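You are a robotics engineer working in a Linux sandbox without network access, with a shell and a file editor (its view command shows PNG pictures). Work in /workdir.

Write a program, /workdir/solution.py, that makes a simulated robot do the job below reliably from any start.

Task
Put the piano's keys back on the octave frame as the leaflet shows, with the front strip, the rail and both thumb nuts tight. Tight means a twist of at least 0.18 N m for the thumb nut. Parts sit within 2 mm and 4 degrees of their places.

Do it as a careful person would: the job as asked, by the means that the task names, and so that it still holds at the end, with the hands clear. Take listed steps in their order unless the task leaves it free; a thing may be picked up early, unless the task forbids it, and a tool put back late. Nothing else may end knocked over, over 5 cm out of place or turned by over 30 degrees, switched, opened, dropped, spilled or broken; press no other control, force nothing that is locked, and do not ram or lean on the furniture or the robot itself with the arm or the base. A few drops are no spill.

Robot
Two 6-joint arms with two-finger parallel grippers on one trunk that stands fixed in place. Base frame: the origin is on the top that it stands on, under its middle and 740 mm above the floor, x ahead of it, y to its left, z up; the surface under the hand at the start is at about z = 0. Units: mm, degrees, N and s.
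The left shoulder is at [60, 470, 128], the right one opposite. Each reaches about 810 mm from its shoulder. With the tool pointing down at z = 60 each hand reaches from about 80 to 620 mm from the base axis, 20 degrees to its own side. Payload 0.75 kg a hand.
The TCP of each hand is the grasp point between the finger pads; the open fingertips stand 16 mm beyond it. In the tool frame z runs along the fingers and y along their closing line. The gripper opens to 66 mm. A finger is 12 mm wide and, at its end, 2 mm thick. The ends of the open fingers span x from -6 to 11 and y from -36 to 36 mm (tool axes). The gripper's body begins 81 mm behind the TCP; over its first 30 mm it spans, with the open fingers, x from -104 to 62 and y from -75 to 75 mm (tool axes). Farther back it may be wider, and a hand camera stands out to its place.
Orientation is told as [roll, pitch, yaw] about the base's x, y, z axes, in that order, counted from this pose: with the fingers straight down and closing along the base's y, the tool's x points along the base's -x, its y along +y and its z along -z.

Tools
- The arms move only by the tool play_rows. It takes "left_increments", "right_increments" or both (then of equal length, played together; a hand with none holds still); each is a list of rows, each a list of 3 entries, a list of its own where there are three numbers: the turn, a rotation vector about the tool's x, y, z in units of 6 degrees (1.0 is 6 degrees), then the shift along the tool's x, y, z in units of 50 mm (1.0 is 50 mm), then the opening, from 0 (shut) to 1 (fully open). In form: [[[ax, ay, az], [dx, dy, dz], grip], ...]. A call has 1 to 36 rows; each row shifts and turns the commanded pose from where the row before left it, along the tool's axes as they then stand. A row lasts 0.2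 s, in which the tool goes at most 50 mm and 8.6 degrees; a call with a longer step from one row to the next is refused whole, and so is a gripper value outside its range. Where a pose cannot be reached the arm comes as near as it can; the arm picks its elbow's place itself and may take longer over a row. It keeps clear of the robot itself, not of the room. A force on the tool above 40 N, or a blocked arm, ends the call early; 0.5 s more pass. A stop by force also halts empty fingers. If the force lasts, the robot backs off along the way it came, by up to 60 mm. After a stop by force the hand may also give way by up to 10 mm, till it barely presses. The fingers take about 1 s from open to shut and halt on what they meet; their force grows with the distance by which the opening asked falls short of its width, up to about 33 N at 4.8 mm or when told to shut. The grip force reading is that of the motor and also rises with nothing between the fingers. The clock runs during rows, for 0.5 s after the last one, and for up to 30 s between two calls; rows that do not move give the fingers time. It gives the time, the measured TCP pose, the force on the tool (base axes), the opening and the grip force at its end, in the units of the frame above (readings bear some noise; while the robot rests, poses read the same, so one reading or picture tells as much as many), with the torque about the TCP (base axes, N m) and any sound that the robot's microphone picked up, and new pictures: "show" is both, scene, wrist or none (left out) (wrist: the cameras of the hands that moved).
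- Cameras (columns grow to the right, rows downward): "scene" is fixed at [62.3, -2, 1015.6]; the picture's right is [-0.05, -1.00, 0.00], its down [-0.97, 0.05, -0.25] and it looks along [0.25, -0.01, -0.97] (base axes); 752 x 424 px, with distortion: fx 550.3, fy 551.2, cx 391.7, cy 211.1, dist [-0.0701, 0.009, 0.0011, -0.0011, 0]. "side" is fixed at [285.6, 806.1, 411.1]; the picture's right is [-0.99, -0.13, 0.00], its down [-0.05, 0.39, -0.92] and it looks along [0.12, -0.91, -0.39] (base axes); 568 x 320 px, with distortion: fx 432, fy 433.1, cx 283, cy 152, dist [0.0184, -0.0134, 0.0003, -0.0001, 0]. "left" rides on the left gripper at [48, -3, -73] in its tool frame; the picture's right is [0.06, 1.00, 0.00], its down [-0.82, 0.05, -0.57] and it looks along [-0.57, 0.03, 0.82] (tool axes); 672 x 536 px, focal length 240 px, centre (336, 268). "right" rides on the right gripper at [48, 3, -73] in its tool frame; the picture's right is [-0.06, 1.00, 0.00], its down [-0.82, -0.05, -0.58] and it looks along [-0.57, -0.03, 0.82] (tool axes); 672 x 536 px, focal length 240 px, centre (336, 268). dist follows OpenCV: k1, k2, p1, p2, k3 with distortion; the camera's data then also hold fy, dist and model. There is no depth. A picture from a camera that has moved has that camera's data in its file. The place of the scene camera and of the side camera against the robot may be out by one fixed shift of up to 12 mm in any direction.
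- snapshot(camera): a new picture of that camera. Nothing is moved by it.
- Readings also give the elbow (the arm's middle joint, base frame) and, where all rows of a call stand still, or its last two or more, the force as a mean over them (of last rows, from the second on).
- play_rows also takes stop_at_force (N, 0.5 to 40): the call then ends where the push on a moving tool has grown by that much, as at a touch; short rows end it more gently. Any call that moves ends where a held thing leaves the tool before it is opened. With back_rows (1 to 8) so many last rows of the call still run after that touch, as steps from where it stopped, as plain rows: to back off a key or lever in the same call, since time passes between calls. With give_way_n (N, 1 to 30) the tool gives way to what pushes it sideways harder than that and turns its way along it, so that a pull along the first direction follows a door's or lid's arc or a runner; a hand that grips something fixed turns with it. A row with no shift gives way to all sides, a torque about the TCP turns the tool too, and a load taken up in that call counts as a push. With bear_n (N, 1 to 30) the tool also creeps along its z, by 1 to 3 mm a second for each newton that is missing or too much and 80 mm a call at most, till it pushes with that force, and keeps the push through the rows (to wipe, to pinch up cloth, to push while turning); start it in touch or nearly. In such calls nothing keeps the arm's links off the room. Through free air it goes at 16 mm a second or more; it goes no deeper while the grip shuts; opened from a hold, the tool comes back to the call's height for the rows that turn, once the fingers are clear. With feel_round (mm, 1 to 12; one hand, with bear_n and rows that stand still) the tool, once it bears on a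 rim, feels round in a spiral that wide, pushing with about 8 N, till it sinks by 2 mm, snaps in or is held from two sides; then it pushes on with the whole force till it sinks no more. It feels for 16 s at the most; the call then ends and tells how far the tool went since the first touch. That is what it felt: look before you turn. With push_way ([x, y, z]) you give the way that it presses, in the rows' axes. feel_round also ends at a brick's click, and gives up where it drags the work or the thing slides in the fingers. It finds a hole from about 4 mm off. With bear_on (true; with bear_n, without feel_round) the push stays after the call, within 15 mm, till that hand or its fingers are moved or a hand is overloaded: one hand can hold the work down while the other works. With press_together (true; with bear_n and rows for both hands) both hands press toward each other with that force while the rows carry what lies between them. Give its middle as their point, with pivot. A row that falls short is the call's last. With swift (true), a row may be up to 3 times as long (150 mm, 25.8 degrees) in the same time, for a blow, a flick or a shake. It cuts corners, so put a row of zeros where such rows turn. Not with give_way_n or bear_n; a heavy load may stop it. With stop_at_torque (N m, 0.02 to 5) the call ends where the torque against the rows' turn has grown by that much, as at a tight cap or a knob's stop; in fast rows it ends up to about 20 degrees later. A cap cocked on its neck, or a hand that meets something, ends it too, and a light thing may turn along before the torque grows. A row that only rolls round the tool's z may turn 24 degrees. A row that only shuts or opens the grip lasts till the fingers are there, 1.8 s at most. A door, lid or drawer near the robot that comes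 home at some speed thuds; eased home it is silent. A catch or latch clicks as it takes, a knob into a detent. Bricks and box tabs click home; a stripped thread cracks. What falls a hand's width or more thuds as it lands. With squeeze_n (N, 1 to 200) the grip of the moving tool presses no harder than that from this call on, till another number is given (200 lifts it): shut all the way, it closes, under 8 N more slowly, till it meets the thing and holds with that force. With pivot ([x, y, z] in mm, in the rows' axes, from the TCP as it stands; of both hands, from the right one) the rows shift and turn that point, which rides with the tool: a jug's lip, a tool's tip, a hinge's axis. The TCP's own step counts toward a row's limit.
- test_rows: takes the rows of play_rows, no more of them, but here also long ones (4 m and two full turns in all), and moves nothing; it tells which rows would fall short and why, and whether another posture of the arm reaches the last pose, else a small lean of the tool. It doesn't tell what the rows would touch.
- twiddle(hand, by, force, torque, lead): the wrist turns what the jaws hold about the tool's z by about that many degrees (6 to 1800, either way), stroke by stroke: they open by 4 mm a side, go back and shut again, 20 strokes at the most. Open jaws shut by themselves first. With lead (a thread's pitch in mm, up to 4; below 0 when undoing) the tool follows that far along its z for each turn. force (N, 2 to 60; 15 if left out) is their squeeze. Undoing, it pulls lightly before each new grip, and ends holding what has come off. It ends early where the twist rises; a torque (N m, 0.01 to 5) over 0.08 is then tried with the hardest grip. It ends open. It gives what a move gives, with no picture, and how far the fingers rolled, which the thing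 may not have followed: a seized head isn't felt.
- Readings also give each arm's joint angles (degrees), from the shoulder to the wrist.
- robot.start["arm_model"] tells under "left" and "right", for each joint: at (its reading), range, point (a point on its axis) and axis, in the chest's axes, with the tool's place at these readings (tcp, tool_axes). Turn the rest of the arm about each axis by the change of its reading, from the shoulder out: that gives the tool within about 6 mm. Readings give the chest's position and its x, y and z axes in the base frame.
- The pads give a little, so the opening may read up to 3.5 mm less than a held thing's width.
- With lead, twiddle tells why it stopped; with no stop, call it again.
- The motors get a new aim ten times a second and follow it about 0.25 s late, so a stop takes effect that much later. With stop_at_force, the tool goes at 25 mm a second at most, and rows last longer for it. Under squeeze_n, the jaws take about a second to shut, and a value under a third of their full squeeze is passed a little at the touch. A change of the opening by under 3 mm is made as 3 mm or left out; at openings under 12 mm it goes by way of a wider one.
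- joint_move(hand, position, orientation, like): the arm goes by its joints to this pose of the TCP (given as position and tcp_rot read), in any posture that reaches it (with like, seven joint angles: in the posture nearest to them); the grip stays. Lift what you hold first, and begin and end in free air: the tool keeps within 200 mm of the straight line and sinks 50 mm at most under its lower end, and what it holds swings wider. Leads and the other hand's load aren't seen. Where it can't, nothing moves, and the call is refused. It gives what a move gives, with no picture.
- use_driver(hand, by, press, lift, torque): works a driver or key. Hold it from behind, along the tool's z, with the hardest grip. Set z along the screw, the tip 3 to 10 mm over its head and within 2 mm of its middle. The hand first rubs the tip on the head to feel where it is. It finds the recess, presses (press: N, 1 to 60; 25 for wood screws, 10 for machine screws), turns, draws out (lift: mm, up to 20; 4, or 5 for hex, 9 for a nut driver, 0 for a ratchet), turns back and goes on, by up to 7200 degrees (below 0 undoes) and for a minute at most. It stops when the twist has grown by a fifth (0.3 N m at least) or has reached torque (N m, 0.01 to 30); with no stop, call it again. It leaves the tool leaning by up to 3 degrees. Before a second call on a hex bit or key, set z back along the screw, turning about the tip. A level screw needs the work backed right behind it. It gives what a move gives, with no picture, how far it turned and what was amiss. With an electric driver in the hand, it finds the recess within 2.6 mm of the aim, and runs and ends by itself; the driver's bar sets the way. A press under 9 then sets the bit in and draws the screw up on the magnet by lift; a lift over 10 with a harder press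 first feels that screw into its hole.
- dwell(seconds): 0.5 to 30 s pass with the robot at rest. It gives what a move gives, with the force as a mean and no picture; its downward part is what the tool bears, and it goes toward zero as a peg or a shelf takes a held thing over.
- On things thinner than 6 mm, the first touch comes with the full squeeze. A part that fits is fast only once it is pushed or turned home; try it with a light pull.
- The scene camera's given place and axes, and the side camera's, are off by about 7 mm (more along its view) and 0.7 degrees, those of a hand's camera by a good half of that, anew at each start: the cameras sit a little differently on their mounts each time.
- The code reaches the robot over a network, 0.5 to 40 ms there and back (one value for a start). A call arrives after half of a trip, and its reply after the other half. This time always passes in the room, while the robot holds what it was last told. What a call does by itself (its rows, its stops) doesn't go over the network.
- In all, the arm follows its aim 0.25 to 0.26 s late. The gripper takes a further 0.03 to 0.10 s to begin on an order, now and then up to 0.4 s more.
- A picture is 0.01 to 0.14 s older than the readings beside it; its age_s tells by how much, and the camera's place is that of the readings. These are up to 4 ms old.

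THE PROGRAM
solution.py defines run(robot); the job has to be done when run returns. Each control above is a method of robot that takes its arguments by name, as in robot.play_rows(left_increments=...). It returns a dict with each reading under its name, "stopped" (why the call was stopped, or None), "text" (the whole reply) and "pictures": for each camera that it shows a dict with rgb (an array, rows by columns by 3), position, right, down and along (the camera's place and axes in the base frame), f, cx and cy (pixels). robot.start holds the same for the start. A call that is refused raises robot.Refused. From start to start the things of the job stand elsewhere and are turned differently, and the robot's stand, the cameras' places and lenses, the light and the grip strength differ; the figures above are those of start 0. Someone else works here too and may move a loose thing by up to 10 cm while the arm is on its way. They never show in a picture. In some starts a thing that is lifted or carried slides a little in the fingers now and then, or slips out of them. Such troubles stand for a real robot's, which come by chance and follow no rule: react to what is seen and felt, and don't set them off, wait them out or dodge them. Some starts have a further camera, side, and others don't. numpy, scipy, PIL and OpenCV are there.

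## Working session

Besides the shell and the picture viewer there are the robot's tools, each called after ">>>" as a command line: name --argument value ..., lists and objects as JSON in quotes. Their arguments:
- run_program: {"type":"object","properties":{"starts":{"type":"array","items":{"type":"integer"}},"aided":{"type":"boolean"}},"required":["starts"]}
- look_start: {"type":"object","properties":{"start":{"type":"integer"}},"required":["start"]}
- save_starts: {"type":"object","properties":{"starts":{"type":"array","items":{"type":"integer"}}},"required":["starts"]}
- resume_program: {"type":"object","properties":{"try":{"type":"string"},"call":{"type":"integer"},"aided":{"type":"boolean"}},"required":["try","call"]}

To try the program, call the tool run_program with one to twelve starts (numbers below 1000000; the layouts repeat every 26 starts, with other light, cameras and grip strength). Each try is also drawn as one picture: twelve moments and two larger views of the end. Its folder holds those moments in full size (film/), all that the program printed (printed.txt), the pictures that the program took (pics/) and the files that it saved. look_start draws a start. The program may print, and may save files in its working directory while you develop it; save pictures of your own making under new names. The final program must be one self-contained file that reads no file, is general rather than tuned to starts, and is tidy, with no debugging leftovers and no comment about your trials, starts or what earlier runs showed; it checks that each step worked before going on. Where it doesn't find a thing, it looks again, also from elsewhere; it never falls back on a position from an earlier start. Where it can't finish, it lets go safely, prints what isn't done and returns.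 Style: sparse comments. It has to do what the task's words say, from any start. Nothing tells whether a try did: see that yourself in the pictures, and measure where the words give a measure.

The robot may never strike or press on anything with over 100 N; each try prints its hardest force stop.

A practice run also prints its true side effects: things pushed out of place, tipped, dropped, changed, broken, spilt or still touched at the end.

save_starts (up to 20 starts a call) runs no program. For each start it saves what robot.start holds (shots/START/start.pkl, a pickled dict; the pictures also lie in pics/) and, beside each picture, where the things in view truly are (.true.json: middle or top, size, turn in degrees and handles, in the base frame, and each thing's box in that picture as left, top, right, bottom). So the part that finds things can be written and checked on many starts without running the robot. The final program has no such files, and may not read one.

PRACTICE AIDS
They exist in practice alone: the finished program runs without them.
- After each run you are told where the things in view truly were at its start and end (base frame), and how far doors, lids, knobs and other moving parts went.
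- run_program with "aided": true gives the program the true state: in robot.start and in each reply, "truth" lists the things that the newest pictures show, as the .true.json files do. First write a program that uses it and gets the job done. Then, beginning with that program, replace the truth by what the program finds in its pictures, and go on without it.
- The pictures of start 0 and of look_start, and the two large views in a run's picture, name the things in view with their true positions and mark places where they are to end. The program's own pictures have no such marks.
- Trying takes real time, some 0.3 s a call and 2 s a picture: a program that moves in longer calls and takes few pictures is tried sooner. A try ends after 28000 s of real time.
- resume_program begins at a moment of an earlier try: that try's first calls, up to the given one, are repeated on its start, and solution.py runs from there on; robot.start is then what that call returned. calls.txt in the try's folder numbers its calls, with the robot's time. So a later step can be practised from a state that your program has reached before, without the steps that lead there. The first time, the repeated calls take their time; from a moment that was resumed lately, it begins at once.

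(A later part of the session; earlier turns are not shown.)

```bash
cd /workdir; cat src/g_job.py
```

```text
# ---------------------------------------------------------------- the job

# Where the left hand looks from: x, y, z and pitch. The right hand's places mirror these.
LOOKOUTS = ((280, 130, 300, 0), (215, 270, 250, 0), (360, 260, 280, -14),
            (370, 110, 250, -18), (195, 80, 240, 0), (280, 380, 230, 0))
FINGER_LOOKOUTS = (70, 230, 150, 25), (40, 200, 120, 30), (60, 150, 110, 25)
PARKED = 220, 330, 200, 0
THREAD = 5.8     # how high over its seat a nut's thread takes
STROKE = 320
MOVED = 8, 8, 0.1, 0.05, 0.05, 4


# The strip and the rail go in with the end under the camera first.
TILTS = {'strip': 1.9, 'rail': 1.3}


def gates(kind):
    """Where a part meets something on its way down: x on the part, the height over its seat,
    the best x and y, and the leeway in x and y."""
    back_pin, front_pin, keys = BACK_PIN_TOP - FELT_TOP, FRONT_PIN_TOP - FELT_TOP, SHAPES['C'].high[2]
    slot, stud = BLOCK_TOP - PLATE_TOP, STUD_TOP - RAIL_TOP
    return np.array({
        'black': [(0, back_pin, 0, 0, 0.9, 0.8), (-130, keys, 0, 0, 9, 0.6), (-110, front_pin, 0, 0, 9, 0.8)],
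        'white': [(0, back_pin, 0, 0, 0.9, 0.8), (-180, keys, 0, -1.2, 9, 1.7), (-165, front_pin, 0, -0.2, 9, 0.8)],
        'strip': [(-103, slot, 3, 0, 2, 0.8), (103, slot, -0.8, 0, 1.1, 0.9)],
        'rail': [(-STUD_Y, stud + 12, 0, 0, 0.7, 0.7), (STUD_Y, stud + 12, 0, 0, 9, 0.7)],
        'nut': [(0, stud, 0, 0, 0.7, 0.7)]}['white' if kind in WHITES else kind], float)


class Job:
    def __init__(self, robot):
        self.robot = robot
        self.arms = [Arm(robot, side) for side in ('left', 'right')]
        self.scene = Scene(self.arms)
        self.frame = self.scene.frame
        self.busy = None

    # ---- moving

    def load(self, arm):
        return next((p for p in self.scene.parts if p.carrier is arm), None)

    def travel(self, arm, goal, **how):
        """Up, across and down. Near the trunk the hand does not turn."""
        if self.busy not in (None, arm):
            other, self.busy = self.busy, None
            self.go(other, PARKED)
        self.busy = arm
        load = self.load(arm)
        points = apply(load.place, load.shape.points) if load else TIP[None]
        ends = []
        for T in (arm.pose, goal):
            T = shift(z=max(CARRY - apply(T, points)[:, 2].min(), 0)) @ T
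            ends.append([T] + [shift(x=200 - T[0, 3]) @ T] * bool(norm(T[:2, 3]) < 190))
        way = [arm.drawn_in(T) for T in ends[0] + ends[1][::-1]] + [goal]
        arm.move(*[T for T, before in zip(way, [arm.pose] + way) if T is goal or norm(T - before) > 0.1], **how)

    def go(self, arm, lookout, **how):
        x, y, z, pitch = lookout
        self.travel(arm, arm.drawn_in(shift(x, arm.sign * y, z) @ turn(y=pitch) @ DOWN), **how)

    # ---- looking

    def view(self, arm):
        return View(arm, self.robot.snapshot(camera=arm.side)['pictures'][arm.side])

    def calibrate(self, arm):
        for lookout in FINGER_LOOKOUTS:
            self.go(arm, lookout, gap=FULL_GAP)
            if calibrate_mount(self.view(arm)):
                return

    def survey(self, arm, lookout):
        self.go(arm, lookout, gap=FULL_GAP)
        view = self.view(arm)
        match = self.scene.mat and self.scene.fit(view)
        if match and match.get(self.frame, 1) > self.scene.enough or find_frame(self.scene, view):
            find_mat(self.scene, view)
            forget_gone(self.scene, view)
            find_parts(self.scene, view)

    def prepare(self):
        self.busy = self.arms[1]
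        for arm in self.arms:
            self.calibrate(arm)
            for lookout in LOOKOUTS[:3]:
                self.survey(arm, lookout)

    def search_places(self):
        """Arms and lookouts: over where the busy hand is, then all round, then afresh from elsewhere."""
        x, y = self.busy.pose[:2, 3]
        yield self.busy, (max(x - 20, 180), self.busy.sign * y, 240, np.clip(10 - x / 20, -12, 0))
        for aside in 0, 35, -35:
            for (x, y, z, pitch), arm in itertools.product(LOOKOUTS[3:] + LOOKOUTS[:3], self.arms):
                yield arm, (x - aside, y + aside, z - abs(aside), pitch)
            self.scene.parts, self.scene.empty_spots = [p for p in self.scene.parts if p.carrier], []
            self.scene.enough = max(self.scene.enough - 0.08, POOR_MATCH)

    def locate(self, kind, seat):
        """The loose part of this kind that lies nearest to the seat."""
        goal = apply(self.frame.pose @ seat, SHAPES[kind].centre)
        places = self.search_places()
        while not (loose := [p for p in self.scene.parts if p.kind == kind and p.carrier is None]):
            place = next(places, None)
            if place is None:
                raise Lost('it is nowhere to be seen')
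            self.survey(*place)
        return min(loose, key=lambda p: norm(p.centre - goal))

    def sight(self, arm, part, spreads):
        """Measures a loose part from close by."""
        view, scene = self.view(arm), self.scene
        alone = view.without([thing for thing in scene.things_for(view) if thing is not part])
        if all(scene.fit(v, {part: spreads}).get(part, 0) < scene.enough for v in (view, alone)):
            scene.parts.remove(part)
            find_parts(scene, view, 170)
            raise Trouble('it is not where it was')
        kind = part.kind
        name_keys(scene, view)
        if part.kind != kind:
            raise Trouble('it is another key')

    def watch(self, arm, part, spreads=HELD, with_frame=True):
        """Measures the held part. A poorer match will do while it is followed step by step."""
        view, scene = self.view(arm), self.scene
        match = scene.fit(view, {part: spreads}, rough=spreads is not HELD)
        held, frame, place = match.get(part, 0), match.get(self.frame, 0), part.place
        if held < 0.7 or frame < scene.enough:
            match = scene.fit(view, {part: SLID})
            if match.get(part, 0) < held + 0.05:
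                part.place = place
            held, frame = max(held, match.get(part, 0)), max(frame, match.get(self.frame, 0))
        least = scene.enough - 0.15 * (spreads is HELD)
        if held < least:
            raise Trouble('the held part is not as expected')
        if with_frame and frame < least:
            raise Trouble('the frame is not where it was')

    # ---- handling

    def straddle(self, arm, part, grip):
        """Brings the open fingers down round the part. Returns whether they got there."""
        gap, depth = opening_for(self.scene, part.pose @ grip, part)[0], HOLDS[part.kind][2]
        arm.move(*(shift(z=depth + z) @ part.pose @ grip for z in (30, 14)), gap=gap)
        self.sight(arm, part, LYING)
        arm.move(shift(z=depth + 14) @ part.pose @ grip, part.pose @ grip, step=12)
        for _ in range(4):
            self.sight(arm, part, LYING)
            tip = apply(arm.pose, TIP)
            miss = apply(part.pose @ grip, TIP) - tip
            if (abs(miss @ arm.pose[:3, :3]) < [3.5, 3, 2]).all():
                return True
            if miss[2] > 2:
                break
            arm.steer(tip, 0.8 * miss, 0, max(-miss[2], 0))
        return False

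    def pick(self, arm, part, grip):
        width = HOLDS[part.kind][0]
        self.travel(arm, shift(z=55) @ part.pose @ grip, gap=width + 16)
        self.sight(arm, part, MOVED)
        if not any(self.straddle(arm, part, grip) for _ in range(3)):
            raise Trouble('the fingers do not get round it')
        arm.set_fingers(0, squeeze_n=200)
        if not width - 4 < arm.gap < width + 2:
            self.scene.parts.remove(part)
            self.scene.empty_spots += [part.centre] * (arm.gap < 3)
            raise Trouble('the fingers missed it')
        if part.pose[2, 3] < MAT_TOP + 3:
            part.home = part.pose
        part.attach(arm)
        # The pads square the part up.
        across = part.place[:3, 1] * np.sign(part.place[1, 1])
        part.place = nudged(part.place, np.r_[0, 0, 0, np.degrees(np.cross(across, [0, 1, 0]))], TIP)
        part.place[1, 3] = 0

    def let_go(self, arm, part, carrier, place):
        arm.set_fingers(HOLDS[part.kind][0] + 7)
        part.carrier, part.place = carrier, place
        arm.move(shift(z=45) @ arm.pose, step=10)

    def put_down(self, arm, part, spot, careful=True):
        self.travel(arm, shift(z=30) @ spot @ inv(part.place))
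        for spreads, height in (JUST_TAKEN, 8), (HELD, -0.5):
            if careful:
                self.watch(arm, part, spreads, with_frame=False)
            arm.move(shift(z=height) @ spot @ inv(part.place), step=6, touching=height < 0)
        self.let_go(arm, part, None, shift(*(part.pose - spot)[:2, 3]) @ spot)

    def lower(self, arm, part, seat, bias):
        """Steers the part down through its gates. Returns whether it got through."""
        table = gates(part.kind)
        marks, levels, aims, leeway = table[:, :1] * [1, 0, 0], table[:, 1], table[:, 2:4] + bias, table[:, 4:]
        stance = pose(marks[0]) @ shift(*aims[0]) @ turn(y=-TILTS.get(part.kind, 0)) @ pose(-marks[0])

        def tool_at(height):
            return shift(z=height) @ self.frame.pose @ seat @ stance @ inv(part.place)

        def misses():
            off = apply(inv(self.frame.pose @ seat) @ part.pose, marks) - marks
            return off[:, 2], off[:, :2] - aims

        self.travel(arm, tool_at(levels[0] + 24))
        self.watch(arm, part, JUST_TAKEN)
        for _ in range(3):
            arm.move(tool_at(levels[0] + 24), tool_at(levels[0] + 9), step=12)
            self.watch(arm, part)
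            if abs(misses()[1][0]).max() < 2.2:
                break
        gap = HOLDS[part.kind][0] + 7
        floor = next(h for h in range(99) if finger_room(self.scene, tool_at(h), gap, part) > 0.4)
        if part.kind == 'nut':
            floor = THREAD
        strain, held = arm.strain, part.place
        for _ in range(25):
            heights, off = misses()
            clearance = heights - levels
            ahead = clearance > -2.5
            astray = ahead & (abs(off) > leeway).any(1)
            self.note(part, heights, off[[0, -1]].ravel(), arm.strain - strain, floor)
            if not ahead.any() or (heights[0] < floor + 0.7 and not astray.any()):
                arm.steer(part.centre, (0, 0), 0, max(heights[0] - floor, 0))
                return True
            if norm((arm.strain - strain) / [5, 5, 12]) > 1 or abs(angles(part.place @ inv(held))[1]) > 2.5:
                return False
            drop = min(4 + max(clearance[ahead].min() - 2, 0), heights[0] - floor,
                       (clearance - 2)[astray & (clearance > -1)].min(initial=99))
            drop = drop * (drop > 0.7)
            along = off[np.where(ahead, clearance, 99).argmin(), 0] * (0.7 if ahead[0] or part.kind == 'strip' else 0.2)
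            across = off[:, 1] * np.where(ahead, 0.7, 0.2)
            span = marks[-1, 0] - marks[0, 0]
            yaw = np.degrees((across[0] - across[-1]) / span) if span else 0
            aside = -(self.frame.pose @ seat)[:3, :2] @ [along, across[0]]
            arm.steer(apply(part.pose, marks[0]), aside, yaw, drop)
            self.watch(arm, part)
        return False

    def note(self, *a):
        pass

    def insert(self, arm, part, seat):
        for bias in (0, 0), (0, 0), (1.2, 0), (-1.2, 0), (0, 0.9), (0, -0.9):
            if self.lower(arm, part, seat, bias):
                return
        raise Trouble('it does not go down')

    def regrip(self, arm, nut, seat, squeeze):
        """Opens, winds the wrist back and shuts on the middle of the nut. Returns the nut's height over its seat."""
        arm.set_fingers(44)
        arm.roll(arm.sign * arm.command[5] - STROKE / 2)
        for _ in range(4):
            self.scene.fit(self.view(arm), {nut: ON_STUD, self.frame: NUDGED})
            off = nut.pose[:3, 3] - apply(arm.pose, [1.5, 0, 0])
            drop = arm.pose[2, 3] - (RAIL_TOP + FINGER_TIP + 4.5)
            self.note(nut, off[:2], drop, nut.place[2, 3] - seat[2, 3])
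            if norm(off[:2]) < 1.8 and abs(drop) < 2.5:
                break
            arm.steer(arm.pose[:3, 3], 0.8 * off, 0, drop * (abs(drop) > 1))
        arm.set_fingers(0, squeeze_n=squeeze)
        return nut.place[2, 3] - seat[2, 3]

    def tighten(self, arm, nut, seat):
        """Spins the nut down with a light grip, and twists it tight with the hardest."""
        nut.carrier, nut.place = self.frame, shift(z=THREAD) @ seat
        twists = [0.24, 0.22, 0.2, 0.19]
        for stroke in range(14):
            with contextlib.suppress(Trouble):
                if self.regrip(arm, nut, seat, 14) > THREAD - 1.5 and stroke > 3 or not twists:
                    break
                if arm.roll(STROKE, stop_at_torque=0.08) and self.regrip(arm, nut, seat, 200) < 2.5:
                    torque = twists.pop(0)
                    if all('torque' in arm.roll(angle, step=3, stop_at_torque=torque) for angle in (48, 30)):
                        return True
        return False

    def check(self, arm, part, seat):
        """A part that is not in its seat counts as loose again."""
        ends = gates(part.kind)[:, :1] * [1, 0, 0]
        enough = self.scene.enough
        for spreads, least in (JUST_SEATED, enough), (ASKEW, enough), (ASKEW, enough), (JUST_SEATED, POOR_MATCH):
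            part.place = seat
            match = self.scene.fit(self.view(arm), {part: spreads}).get(part, 0)
            off = apply(inv(seat) @ part.place, ends) - ends
            self.note(part, 'check', round(match, 2), off)
            if match > least and (off < [2.5, 3, 5]).all() and (off > [-2.5, -3, -8]).all():
                part.place = seat
                return
            if spreads is ASKEW and match > least:
                part.attach(None)
                break
            arm.move(arm.drawn_in(shift(z=25) @ arm.pose))
        else:
            self.scene.parts.remove(part)
        raise Trouble('it is not in its seat')

    def advance(self, kind, seat):
        """Takes a part of this kind one step nearer to the seat. Returns whether it is there."""
        part = self.locate(kind, seat)
        arm, grip, goal, final = plan(self.scene, part, seat)
        self.pick(arm, part, grip)
        if not final:
            self.put_down(arm, part, goal)
            return False
        seat = min(alike(kind, seat), key=lambda T: norm(self.frame.pose @ T - goal))
        self.insert(arm, part, seat)
        if kind == 'nut' and not self.tighten(arm, part, seat):
            print('A thumb nut may not be tight.')
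        self.let_go(arm, part, self.frame, seat)
        self.check(arm, part, seat)
        return True

    def free_hand(self):
        """Lays down what the busy hand holds, and forgets what it has lost. Returns whether it laid anything down."""
        arm = self.busy
        part = self.load(arm)
        holds = part and arm.gap > HOLDS[part.kind][0] - 4
        if holds:
            spots = (T for spot in [part.home, *table_spots(self.scene, part)]
                     for T in within_reach(arm, alike(part.kind, spot), inv(part.place), 1))
            self.put_down(arm, part, next(spots, part.home), careful=False)
        elif part:
            self.scene.parts.remove(part)
        if arm.opening == 0:
            arm.set_fingers(arm.gap + 8)
        return holds

    def install(self, kind, seat):
        reason = 'too many tries'
        for attempt in range(12):
            self.scene.enough = np.clip(GOOD_MATCH - 0.05 * (attempt - 2), POOR_MATCH, GOOD_MATCH)
            try:
                if self.free_hand():
                    self.survey(self.busy, LOOKOUTS[0])
                if self.advance(kind, seat):
                    return
            except Lost:
                raise
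            except Trouble as trouble:
                reason = trouble
        raise Trouble(reason)


def run(robot):
    job, to_do = Job(robot), seats()
    try:
        job.prepare()
        while to_do:
            job.install(*to_do[0][1:])
            to_do.pop(0)
    except Trouble as trouble:
        print(f'Stopped at the {to_do[0][0]}: {trouble}. Not in place:', ', '.join(name for name, *_ in to_do))
    try:
        job.free_hand()
        job.go(job.busy, PARKED)
    except Trouble as trouble:
        print(f'The hands are not clear: {trouble}.')
```

```bash
cd /workdir; cat src/a_geometry.py src/b_arm.py
```

```text
"""Puts a piano octave back together with two arms and their hand cameras.

A model of the frame and the parts is fitted to the edges in each picture. That
gives the parts' poses and the arms' true joint angles, and steers each part onto
its pins. Units: mm and degrees.
"""
import contextlib
import copy
import itertools

import cv2
import numpy as np
from scipy.linalg import block_diag
from scipy.optimize import linear_sum_assignment
from scipy.spatial.transform import Rotation


class Trouble(Exception):
    """A step did not work out."""


class Lost(Trouble):
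    """A thing is not to be found, so trying again is of no use."""


# ---------------------------------------------------------------- poses

def pose(p=(0, 0, 0), rotation=np.eye(3)):
    T = np.eye(4)
    T[:3, :3], T[:3, 3] = rotation, p
    return T


def shift(x=0.0, y=0.0, z=0.0):
    return pose((x, y, z))


def rotvec(v):
    return Rotation.from_rotvec(v, degrees=True).as_matrix()


def turn(x=0.0, y=0.0, z=0.0):
    return pose(rotation=rotvec((x, y, z)))


def angles(rotation):
    return Rotation.from_matrix(rotation[:3, :3]).as_rotvec(degrees=True)


def heading(T):
    return np.degrees(np.arctan2(T[1, 0], T[0, 0]))


def apply(T, points):
    return np.asarray(points, float) @ T[:3, :3].T + T[:3, 3]


def nudged(T, twist, centre):
    """T shifted, and turned about centre, along the base axes."""
    return pose(centre + twist[:3], rotvec(twist[3:])) @ pose(-centre) @ T


inv, norm = np.linalg.inv, np.linalg.norm
DOWN = turn(y=180)


# ---------------------------------------------------------------- the things

# Colour, and how much its hue and its lightness vary.
PAINTS = {
    'mat': (49, 86, 56, 0.11, 0.45), 'table': (112, 142, 172, 0.1, 0.3), 'finger': (55, 55, 58, 0.07, 0.5),
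    'plate': (70, 67, 70, 0.08, 0.45), 'plate side': (28, 27, 26, 0.1, 0.3), 'felt': (140, 36, 38, 0.2, 0.45),
    'wood': (236, 210, 163, 0.06, 0.2), 'wood side': (120, 98, 55, 0.1, 0.3),
    'white': (240, 238, 228, 0.05, 0.16), 'white side': (150, 148, 142, 0.06, 0.3),
    'black': (52, 52, 57, 0.1, 0.42), 'black front': (95, 90, 65, 0.2, 0.5), 'gloss': (95, 90, 65, 0.2, 0.5),
    'brass': (140, 104, 8, 0.25, 0.35), 'brass side': (65, 60, 5, 0.2, 0.35),
    'brown': (150, 100, 72, 0.13, 0.4), 'brown side': (80, 42, 12, 0.1, 0.3),
    'rail': (74, 73, 77, 0.08, 0.4), 'rail side': (40, 38, 38, 0.1, 0.5), 'bore': (20, 20, 20, 0.1, 0.4),
    'steel': (180, 182, 178, 0.05, 0.3), 'pin': (150, 145, 135, 0.1, 0.5), 'hole': (45, 35, 20, 0.1, 0.4),
    'C': (200, 70, 70, 0.1, 0.2), 'D': (230, 145, 95, 0.1, 0.2), 'E': (222, 195, 75, 0.1, 0.2),
    'F': (90, 162, 95, 0.1, 0.2), 'G': (75, 112, 190, 0.1, 0.2), 'A': (125, 85, 172, 0.1, 0.2),
    'B': (215, 155, 185, 0.1, 0.2)}
PAINT = {name: i for i, name in enumerate(PAINTS)}
COLOURS = np.log(np.array(list(PAINTS.values()))[:, :3] + 25.0)


def pairs(*groups):
    """A table of two paints that marks each group's first paint together with its others."""
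    table = np.zeros((len(PAINTS), len(PAINTS)), bool)
    for first, *others in groups:
        table[PAINT[first], [PAINT[name] for name in others]] = True
    return table | table.T


DISTINCT = ~np.eye(len(PAINTS), dtype=bool) & ~pairs(
    ('wood side', 'wood', 'white side'), ('mat', 'plate side', 'rail side', 'brass side'), ('felt', 'rail side'),
    ('pin', *PAINTS), ('gloss', *set(PAINTS) - {'black'}))
# Gloss and shade can turn the contrast of these edges either way.
EITHER_WAY = pairs(('rail', 'rail side', 'bore', 'plate', 'wood', 'wood side', 'black'), ('rail side', 'plate'),
                   ('black', 'gloss', 'black front'))
# Edges between dark paints are often lost, so they say less about a match.
TELLING = np.where(np.maximum.outer(COLOURS.max(1), COLOURS.max(1)) > np.log(160), 1, 0.3)
TELLING[pairs(('plate', 'plate side', 'rail side'), ('rail', 'plate side', 'rail side'))] = 0.1
PLATE, WOOD, WHITE = ('plate', 'plate side'), ('wood', 'wood side'), ('white', 'white side')


class Shape:
    """Boxes (x0, x1, y0, y1, z0, z1) and upright cylinders (x, y, r, z0, z1),
    each followed by the paints of its top and its sides."""

    def __init__(self, boxes, cylinders=()):
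        self.boxes = np.sort(np.reshape([b[:6] for b in boxes], (-1, 3, 2)), axis=2)
        self.cylinders = np.reshape([c[:5] for c in cylinders], (-1, 5))
        self.paints = np.array([[PAINT[p] for p in s[-2:]] for s in (*boxes, *cylinders)])
        solids = [self.box_edges(box) for box in self.boxes] + [self.rims(*c) for c in self.cylinders]
        self.solids = [edges[:, :3] for edges in solids]
        self.points, self.ways, lengths = np.split(np.vstack(solids), [3, 6], axis=1)
        # Points with low lots are used first, so short edges get more than their share.
        self.lots = np.arange(len(lengths)) * 0.618034 % 1 * np.where(lengths[:, 0] < 30, 0.45, 1)
        self.low, self.high = self.points.min(0), self.points.max(0)
        self.centre = (self.low + self.high) / 2

    @staticmethod
    def box_edges(box):
        """Rows of point, direction and length of its edge."""
        rows = []
        for axis, length in enumerate(np.ptp(box, axis=1)):
            lines = list(box)
            lines[axis] = np.linspace(*box[axis], 2 * int(length / 1.2) + 3)[1::2]
            points = np.moveaxis(np.stack(np.meshgrid(*lines, indexing='ij'), -1), axis, 2).reshape(-1, 3)
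            rows.append(np.c_[points, np.tile([*np.eye(3)[axis], length], (len(points), 1))])
        return np.vstack(rows)

    @staticmethod
    def rims(x, y, r, *levels):
        a = np.tile(np.linspace(0, 2 * np.pi, int(5 * r) + 2, endpoint=False), 2)
        return np.c_[x + r * np.cos(a), y + r * np.sin(a), np.repeat(levels, len(a) // 2),
                     -np.sin(a), np.cos(a), 0 * a, 6.3 * r + 0 * a]

    def cast(self, T, eye, rays):
        """Depth and paint of what each ray meets, with the shape at pose T."""
        depth, paint = np.full(len(rays), np.inf), np.zeros(len(rays), int)
        eye, rays = apply(inv(T), eye), rays @ T[:3, :3]
        rays = np.where(abs(rays) < 1e-9, 1e-9, rays)
        a, b = (self.low - 0.2 - eye) / rays, (self.high + 0.2 - eye) / rays
        near = np.minimum(a, b).max(1) < np.maximum(a, b).min(1)
        if not near.any():
            return depth, paint
        d = rays[near].T
        a, b = ((self.boxes[..., k] - eye)[..., None] / d for k in (0, 1))
        enter, leave = np.minimum(a, b), np.maximum(a, b).min(1)
        x, y, r, z0, z1 = (self.cylinders - [*eye[:2], 0, eye[2], eye[2]]).T[..., None]
        slope, middle = d[0] ** 2 + d[1] ** 2, d[0] * x + d[1] * y
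        half = np.sqrt(np.maximum(middle ** 2 - slope * (x * x + y * y - r * r), 0))
        wall = np.vstack([enter[:, :2].max(1), (middle - half) / slope])
        lid = np.vstack([enter[:, 2], np.minimum(z0 / d[2], z1 / d[2])])
        leave = np.vstack([leave, np.minimum((middle + half) / slope, np.maximum(z0 / d[2], z1 / d[2]))])
        hit = np.maximum(wall, lid)
        hit[(hit >= leave) | (hit < 0)] = np.inf
        first = hit.argmin(0), np.arange(d.shape[1])
        depth[near] = hit[first]
        sideways = wall[first] > lid[first]
        if abs(T[2, 1]) > 0.7:
            sideways = ~sideways
        paint[near] = self.paints[first[0], sideways.astype(int)]
        return depth, paint

    def distance(self, points):
        """From the nearest of these points."""
        p = points[:, None]
        x, y, r, z0, z1 = self.cylinders.T
        to_boxes = np.maximum(self.boxes[..., 0] - p, p - self.boxes[..., 1])
        to_cylinders = np.dstack([np.hypot(p[..., 0] - x, p[..., 1] - y) - r,
                                  np.maximum(z0 - p[..., 2], p[..., 2] - z1)])
        return min(norm(d.clip(0), axis=2).min(initial=np.inf) for d in (to_boxes, to_cylinders))


# Frame coordinates: x to the back, y to the left, z from the table.
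MAT_TOP, PLATE_TOP, FELT_TOP, BACK_PIN_TOP, FRONT_PIN_TOP = 12.0, 25.7, 36.2, 63.7, 46.5
BLOCK_TOP, POST_TOP, RAIL_TOP, STUD_TOP = 47.9, 57.0, 70.5, 82.5
BACK_PINS_X, STUD_X, STUD_Y, SLOT_X = 93.1, 66.3, 104.0, -102.8
NOTES = 'C', 'C#', 'D', 'D#', 'E', 'F', 'F#', 'G', 'G#', 'A', 'A#', 'B'
PIN_Y = dict(zip(NOTES, [75.2 - 14.1 * i for i in range(5)] + [5 - 13.41 * i for i in range(7)]))
WHITES = 'CDEFGAB'
HEAD_Y = {note: (3 - i) * 23.5 - PIN_Y[note] for i, note in enumerate(WHITES)}
DOT_X = -168.6


def frame_shape():
    boxes = [(-113.1, 113.9, -117.7, 117.7, MAT_TOP, PLATE_TOP, *PLATE)]
    cylinders = [(BACK_PINS_X, y, 2.4, FELT_TOP, BACK_PIN_TOP - 2, 'pin', 'pin') for y in PIN_Y.values()]
    for x in (-71.45, -16.5, 93.3):
        boxes += [(x - 10.9, x + 10.9, -85.7, 85.7, PLATE_TOP, 34.2, *WOOD),
                  (x - 8.75, x + 8.75, -84.7, 84.7, 34.2, FELT_TOP, 'felt', 'felt')]
    for s in (-1, 1):
        boxes += [(x0, x1, s * y0, s * y1, PLATE_TOP, BLOCK_TOP, *PLATE) for x0, x1, y0, y1 in
                  ((-112.4, -88.3, 106.6, 115.7), (-112.4, -110, 96.4, 106.6), (-95.6, -88.3, 96.4, 106.6))]
        cylinders += [(STUD_X, s * STUD_Y, 8.5, PLATE_TOP, POST_TOP, *PLATE),
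                      (STUD_X, s * STUD_Y, 3, POST_TOP, STUD_TOP, 'steel', 'steel')]
    return Shape(boxes, cylinders)


def white_shape(note):
    """Like every key, with its origin under the hole for the back pin."""
    y, w = HEAD_Y[note], 6.6 if note in 'CDE' else 6.3
    return Shape([(-184.7, -134.5, y - 11.3, y + 11.3, 0, 18.2, *WOOD),
                  (-134.5, 15, -w, w, 0, 18.2, *WOOD),
                  (-185.7, -184.7, y - 11.3, y + 11.3, 0, 18.2, *WHITE),
                  (-186.2, -134.5, y - 11.3, y + 11.3, 18.2, 19.8, *WHITE),
                  (-134.5, -44.9, -w, w, 18.2, 19.8, *WHITE)],
                 [(0, 0, 2.25, 18, 18.22, 'hole', 'hole'), (DOT_X, y, 8.3, 19.6, 19.82, note, note)])


SHAPES = {note: white_shape(note) for note in WHITES}
SHAPES.update(
    frame=frame_shape(),
    black=Shape([(-132.8, 15, -6.3, 6.3, 0, 18.2, *WOOD),
                 (-132.8, -47.1, -6.6, 6.6, 18.2, 18.3, 'gloss', 'gloss'),
                 (-132.8, -127.6, -5.5, 5.5, 18.3, 18.4, 'black front', 'black front'),
                 (-127.6, -47.1, -4.45, 4.45, 18.3, 31.2, 'black', 'gloss')],
                [(0, 0, 2.25, 18, 18.22, 'hole', 'hole')]),
    strip=Shape([(-105.8, 105.8, -5.8, 5.8, 0, 25.8, 'brown', 'brown side')]),
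    rail=Shape([(-116, 116, -14, 14, 2, 14.1, 'rail', 'rail side'), (-85, 85, -13.6, 13.6, 0, 2, 'felt', 'felt')],
               [(x, 0, 3.8, 13.9, 14.12, 'bore', 'bore') for x in (-STUD_Y, STUD_Y)]),
    nut=Shape([], [(0, 0, 7.5, 0, 6.6, 'brass side', 'brass side'), (0, 0, 13.8, 6.6, 17, 'brass', 'brass side'),
                   (0, 0, 12.5, 17, 18, 'brass', 'brass'), (0, 0, 3.2, 17.8, 18.02, 'hole', 'hole')]))
PINS = Shape([(x - 2, x + 2, -78, 78, FELT_TOP, top, 'steel', 'steel')
              for x, top in ((-71.4, FRONT_PIN_TOP), (-16.4, FRONT_PIN_TOP), (BACK_PINS_X, BACK_PIN_TOP))])


class Part:
    def __init__(self, kind, place):
        self.kind = kind
        self.place = place      # its pose in the base, or in its carrier
        self.carrier = None     # an arm or the frame
        self.home = None        # where it last lay flat
        self.misfits = np.zeros(len(WHITES))    # how unlike each white key it has looked

    @property
    def shape(self):
        return SHAPES[self.kind]

    @property
    def pose(self):
        return self.place if self.carrier is None else self.carrier.pose @ self.place

    @property
    def centre(self):
        return apply(self.pose, self.shape.centre)

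    def attach(self, carrier):
        T = self.pose
        self.carrier = carrier
        self.place = T if carrier is None else inv(carrier.pose) @ T


# ---------------------------------------------------------------- the arms

FINGER_TIP, FULL_GAP = 16.0, 66.0
TIP = np.array([5, 0, FINGER_TIP])
JOINTS = [0, 1, 3, 4, 5, 6]
EASY_POSTURE = 40, 10, 80, 0, 90, 40
JOINT_MARGIN = np.array([4, 3, 3, 4, 3, 3])
STRAIGHTEST_ELBOW = 18
DEAD_BAND = 0.25, 0.55, 0.4, 0.15, 0.15, 0.2


def camera_pose(picture):
    axes = np.array([picture['right'], picture['down'], picture['along']]).T
    return pose(picture['position'], Rotation.from_matrix(axes).as_matrix())


class Arm:
    """One arm. Poses are true ones: those of the joint readings plus their offsets."""

    def __init__(self, robot, side):
        self.robot, self.side = robot, side
        self.sign = 1 if side == 'left' else -1
        start = robot.start
        model = start['arm_model'][side]
        self.chest = pose(start['chest position'], np.array(start['chest axes']).T)
        self.axes, self.pivots, self.zero, self.limits = (
            np.array(model[key], float)[JOINTS] for key in ('axis', 'point', 'at', 'range'))
        self.limits[2, 0] = STRAIGHTEST_ELBOW
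        self.axes /= norm(self.axes, axis=1, keepdims=True)
        self.home = pose(model['tcp'], Rotation.from_matrix(np.array(model['tool_axes']).T).as_matrix())
        self.offset = np.zeros(6)
        self.read(start)
        self.command = self.q.copy()
        self.opening = 1.0
        self.read_mount = inv(self.forward(self.q)[0]) @ camera_pose(start['pictures'][side])
        self.mount = self.read_mount
        self.last_seen = self.pose
        # Each joint stops short of its aim by a sag, and by a dead band against its way.
        self.lag = np.c_[np.zeros(6), DEAD_BAND]
        self.lag_doubt = np.tile(np.diag([0.1, 0.03]), (6, 1, 1))

    def forward(self, q):
        """The tool's pose, and its shift and turn for a degree of each joint."""
        T, axes, pivots = self.chest, [], []
        for axis, pivot, R in zip(self.axes, self.pivots, rotvec(self.axes * (q - self.zero)[:, None])):
            axes.append(T[:3, :3] @ axis)
            pivots.append(apply(T, pivot))
            T = T @ pose(pivot - R @ pivot, R)
        T = T @ self.home
        return T, np.c_[np.radians(np.cross(axes, T[:3, 3] - pivots)), axes].T

    def inverse(self, goal, q):
        q = np.array(q, float)
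        for _ in range(40):
            T, J = self.forward(q)
            step = np.linalg.solve(J, np.r_[goal[:3, 3] - T[:3, 3], angles(goal @ inv(T))])
            size = abs(step).max()
            q += step * min(1, 15 / max(size, 1e-9))
            if size < 1e-3:
                return q
        return None

    def read(self, reply):
        R = Rotation.from_euler('xyz', reply[self.side + '_tcp_rot'], degrees=True).as_matrix()
        q = np.array(reply[self.side + '_joint angles'])[JOINTS]
        fine = self.inverse(pose(reply[self.side + '_position'], R) @ DOWN, q)
        self.q = q if fine is None else fine
        self.gap = reply[self.side + '_finger_gap']

    @property
    def pose(self):
        return self.forward(self.q + self.offset)[0]

    @property
    def strain(self):
        """How far the command lies beyond the tool."""
        return (self.forward(self.command)[0] - self.forward(self.q)[0])[:3, 3]

    def reach(self, goal, margins=1):
        """The joint readings that put the tool at this pose, or None."""
        q = self.inverse(goal, EASY_POSTURE)
        if q is None:
            return None
        q = (q - self.offset + 180) % 360 - 180
        room = np.minimum(q - self.limits[:, 0], self.limits[:, 1] - q)
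        return q if (room > JOINT_MARGIN * margins).all() else None

    def drawn_in(self, T):
        """The pose, shifted toward the shoulder till the arm reaches it."""
        inward = np.r_[self.pivots[0, :2] - T[:2, 3], 0]
        tries = (pose(inward / norm(inward) * distance) @ T for distance in range(0, 80, 4))
        return next((U for U in tries if self.reach(U) is not None), T)

    def move(self, *goals, step=30, **how):
        """Takes the tool along straight lines through these poses, and eases into the last."""
        path = [self.q]
        for goal in goals:
            first, last = path[-1], self.reach(goal)
            if last is None:
                raise Trouble(f'the {self.side} arm cannot reach {goal[:3, 3].round()}')
            start = self.forward(first + self.offset)[0][:3, 3]
            count = int(max(norm(goal[:3, 3] - start) / step, norm(last - first) / 10)) + 1
            shares = np.arange(1, count + 1) / count
            if goal is goals[-1]:
                shares = np.r_[0, shares][:-1]
                shares = np.r_[shares[1:], 1 - (1 - shares[-1]) * np.array([0.6, 0.3, 0.1, 0])]
            for t in shares:
                q = first + t * (last - first) + self.offset
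                T = pose(start + t * (goal[:3, 3] - start), self.forward(q)[0][:3, :3])
                straight = self.inverse(T, q)
                path.append((q if straight is None else straight) - self.offset)
        return self.follow(path[1:], **how)

    def follow(self, path, touching=False, **how):
        """Aims beyond each posture of the path by the joints' lag, and learns that lag."""
        start, way, aims = self.q, np.zeros(6), []
        for before, q in zip([start] + path, path):
            way = np.clip(way + (q - before) / 0.05, -1, 1)
            aims.append(q + self.lag[:, 0] + self.lag[:, 1] * way)
        reply = self.play(aims + aims[-1:], **how)
        self.lag_doubt += np.diag([1e-3 + (norm(self.q - start) / 60) ** 2, 1e-4])
        if not touching:
            beyond = self.command - self.q - self.lag[:, 0]
            way = np.where((abs(way) < 1) & (abs(beyond) > self.lag[:, 1]), np.sign(beyond), way)
            h = np.c_[np.ones(6), way]
            surprise = self.command - self.q - (h * self.lag).sum(1)
            spread = np.einsum('jab,jb->ja', self.lag_doubt, h)
            gain = spread / ((h * spread).sum(1, keepdims=True) + 0.006) * (abs(way[:, None]) == 1)
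            self.lag += gain * surprise[:, None]
            self.lag[:, 1] = self.lag[:, 1].clip(0.03, 1.2)
            self.lag_doubt -= gain[:, :, None] * spread[:, None]
        return reply

    def play(self, aims, gap=None, **how):
        self.opening = self.opening if gap is None else gap / FULL_GAP
        rows, T = [], self.forward(self.command)[0]
        for aim in aims:
            goal = self.forward(aim)[0]
            parts = int(max(norm(angles(inv(T) @ goal)) / 8.4, norm(goal[:3, 3] - T[:3, 3]) / 48)) + 1
            for left in range(parts, 0, -1):
                step = inv(T) @ goal
                turning, shifting = angles(step) / left, step[:3, 3] / left
                rows.append([(turning / 6).tolist(), (shifting / 50).tolist(), self.opening])
                T = T @ pose(shifting, rotvec(turning))
        reply = self.send(rows, **how)
        self.command = aims[-1]
        return reply

    def send(self, rows, **how):
        for i in range(0, len(rows), 36):
            try:
                reply = self.robot.play_rows(**{self.side + '_increments': rows[i:i + 36]}, **how)
            except self.robot.Refused as refusal:
                raise Trouble(f'a move was refused: {refusal}')
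            self.read(reply)
            if reply['stopped'] or 'out of reach' in reply['text']:
                self.command = self.q.copy()
                raise Trouble(f'the {self.side} arm stopped: {reply["stopped"] or "out of reach"}')
        return reply

    def roll(self, angle, step=22, **how):
        """Turns the tool about its z by the last joint alone. Returns why it stopped early, if it did."""
        count = int(abs(angle) / step) + 1
        aim = self.command - [0, 0, 0, 0, 0, self.sign * angle]
        try:
            self.send([[[0, 0, float(angle / count / 6)], [0, 0, 0], self.opening]] * count, **how)
        except Trouble as trouble:
            self.play([np.r_[aim[:5], self.q[5]]])
            return str(trouble)
        self.command = aim
        return ''

    def steer(self, point, aside, yaw, drop=0.0):
        """A small step down. The wrist alone, whose joints stick least, adds a shift of the
        point and a turn about it."""
        tool, J = self.forward(self.q + self.offset)
        moves = J[:3] + np.radians(np.cross(J[3:].T, point - tool[:3, 3])).T
        step = np.linalg.solve(J, [0, 0, -drop, 0, 0, 0])
        step[3:] += np.linalg.solve(np.vstack([moves[:2], J[5]])[:, 3:], [*aside[:2], yaw])
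        count = int(abs(drop) / 4) + 1
        self.play([self.command + step * (i + 1) / count for i in range(count)])

    def set_fingers(self, gap, **how):
        self.play([self.command] * 2, gap=gap, **how)
```

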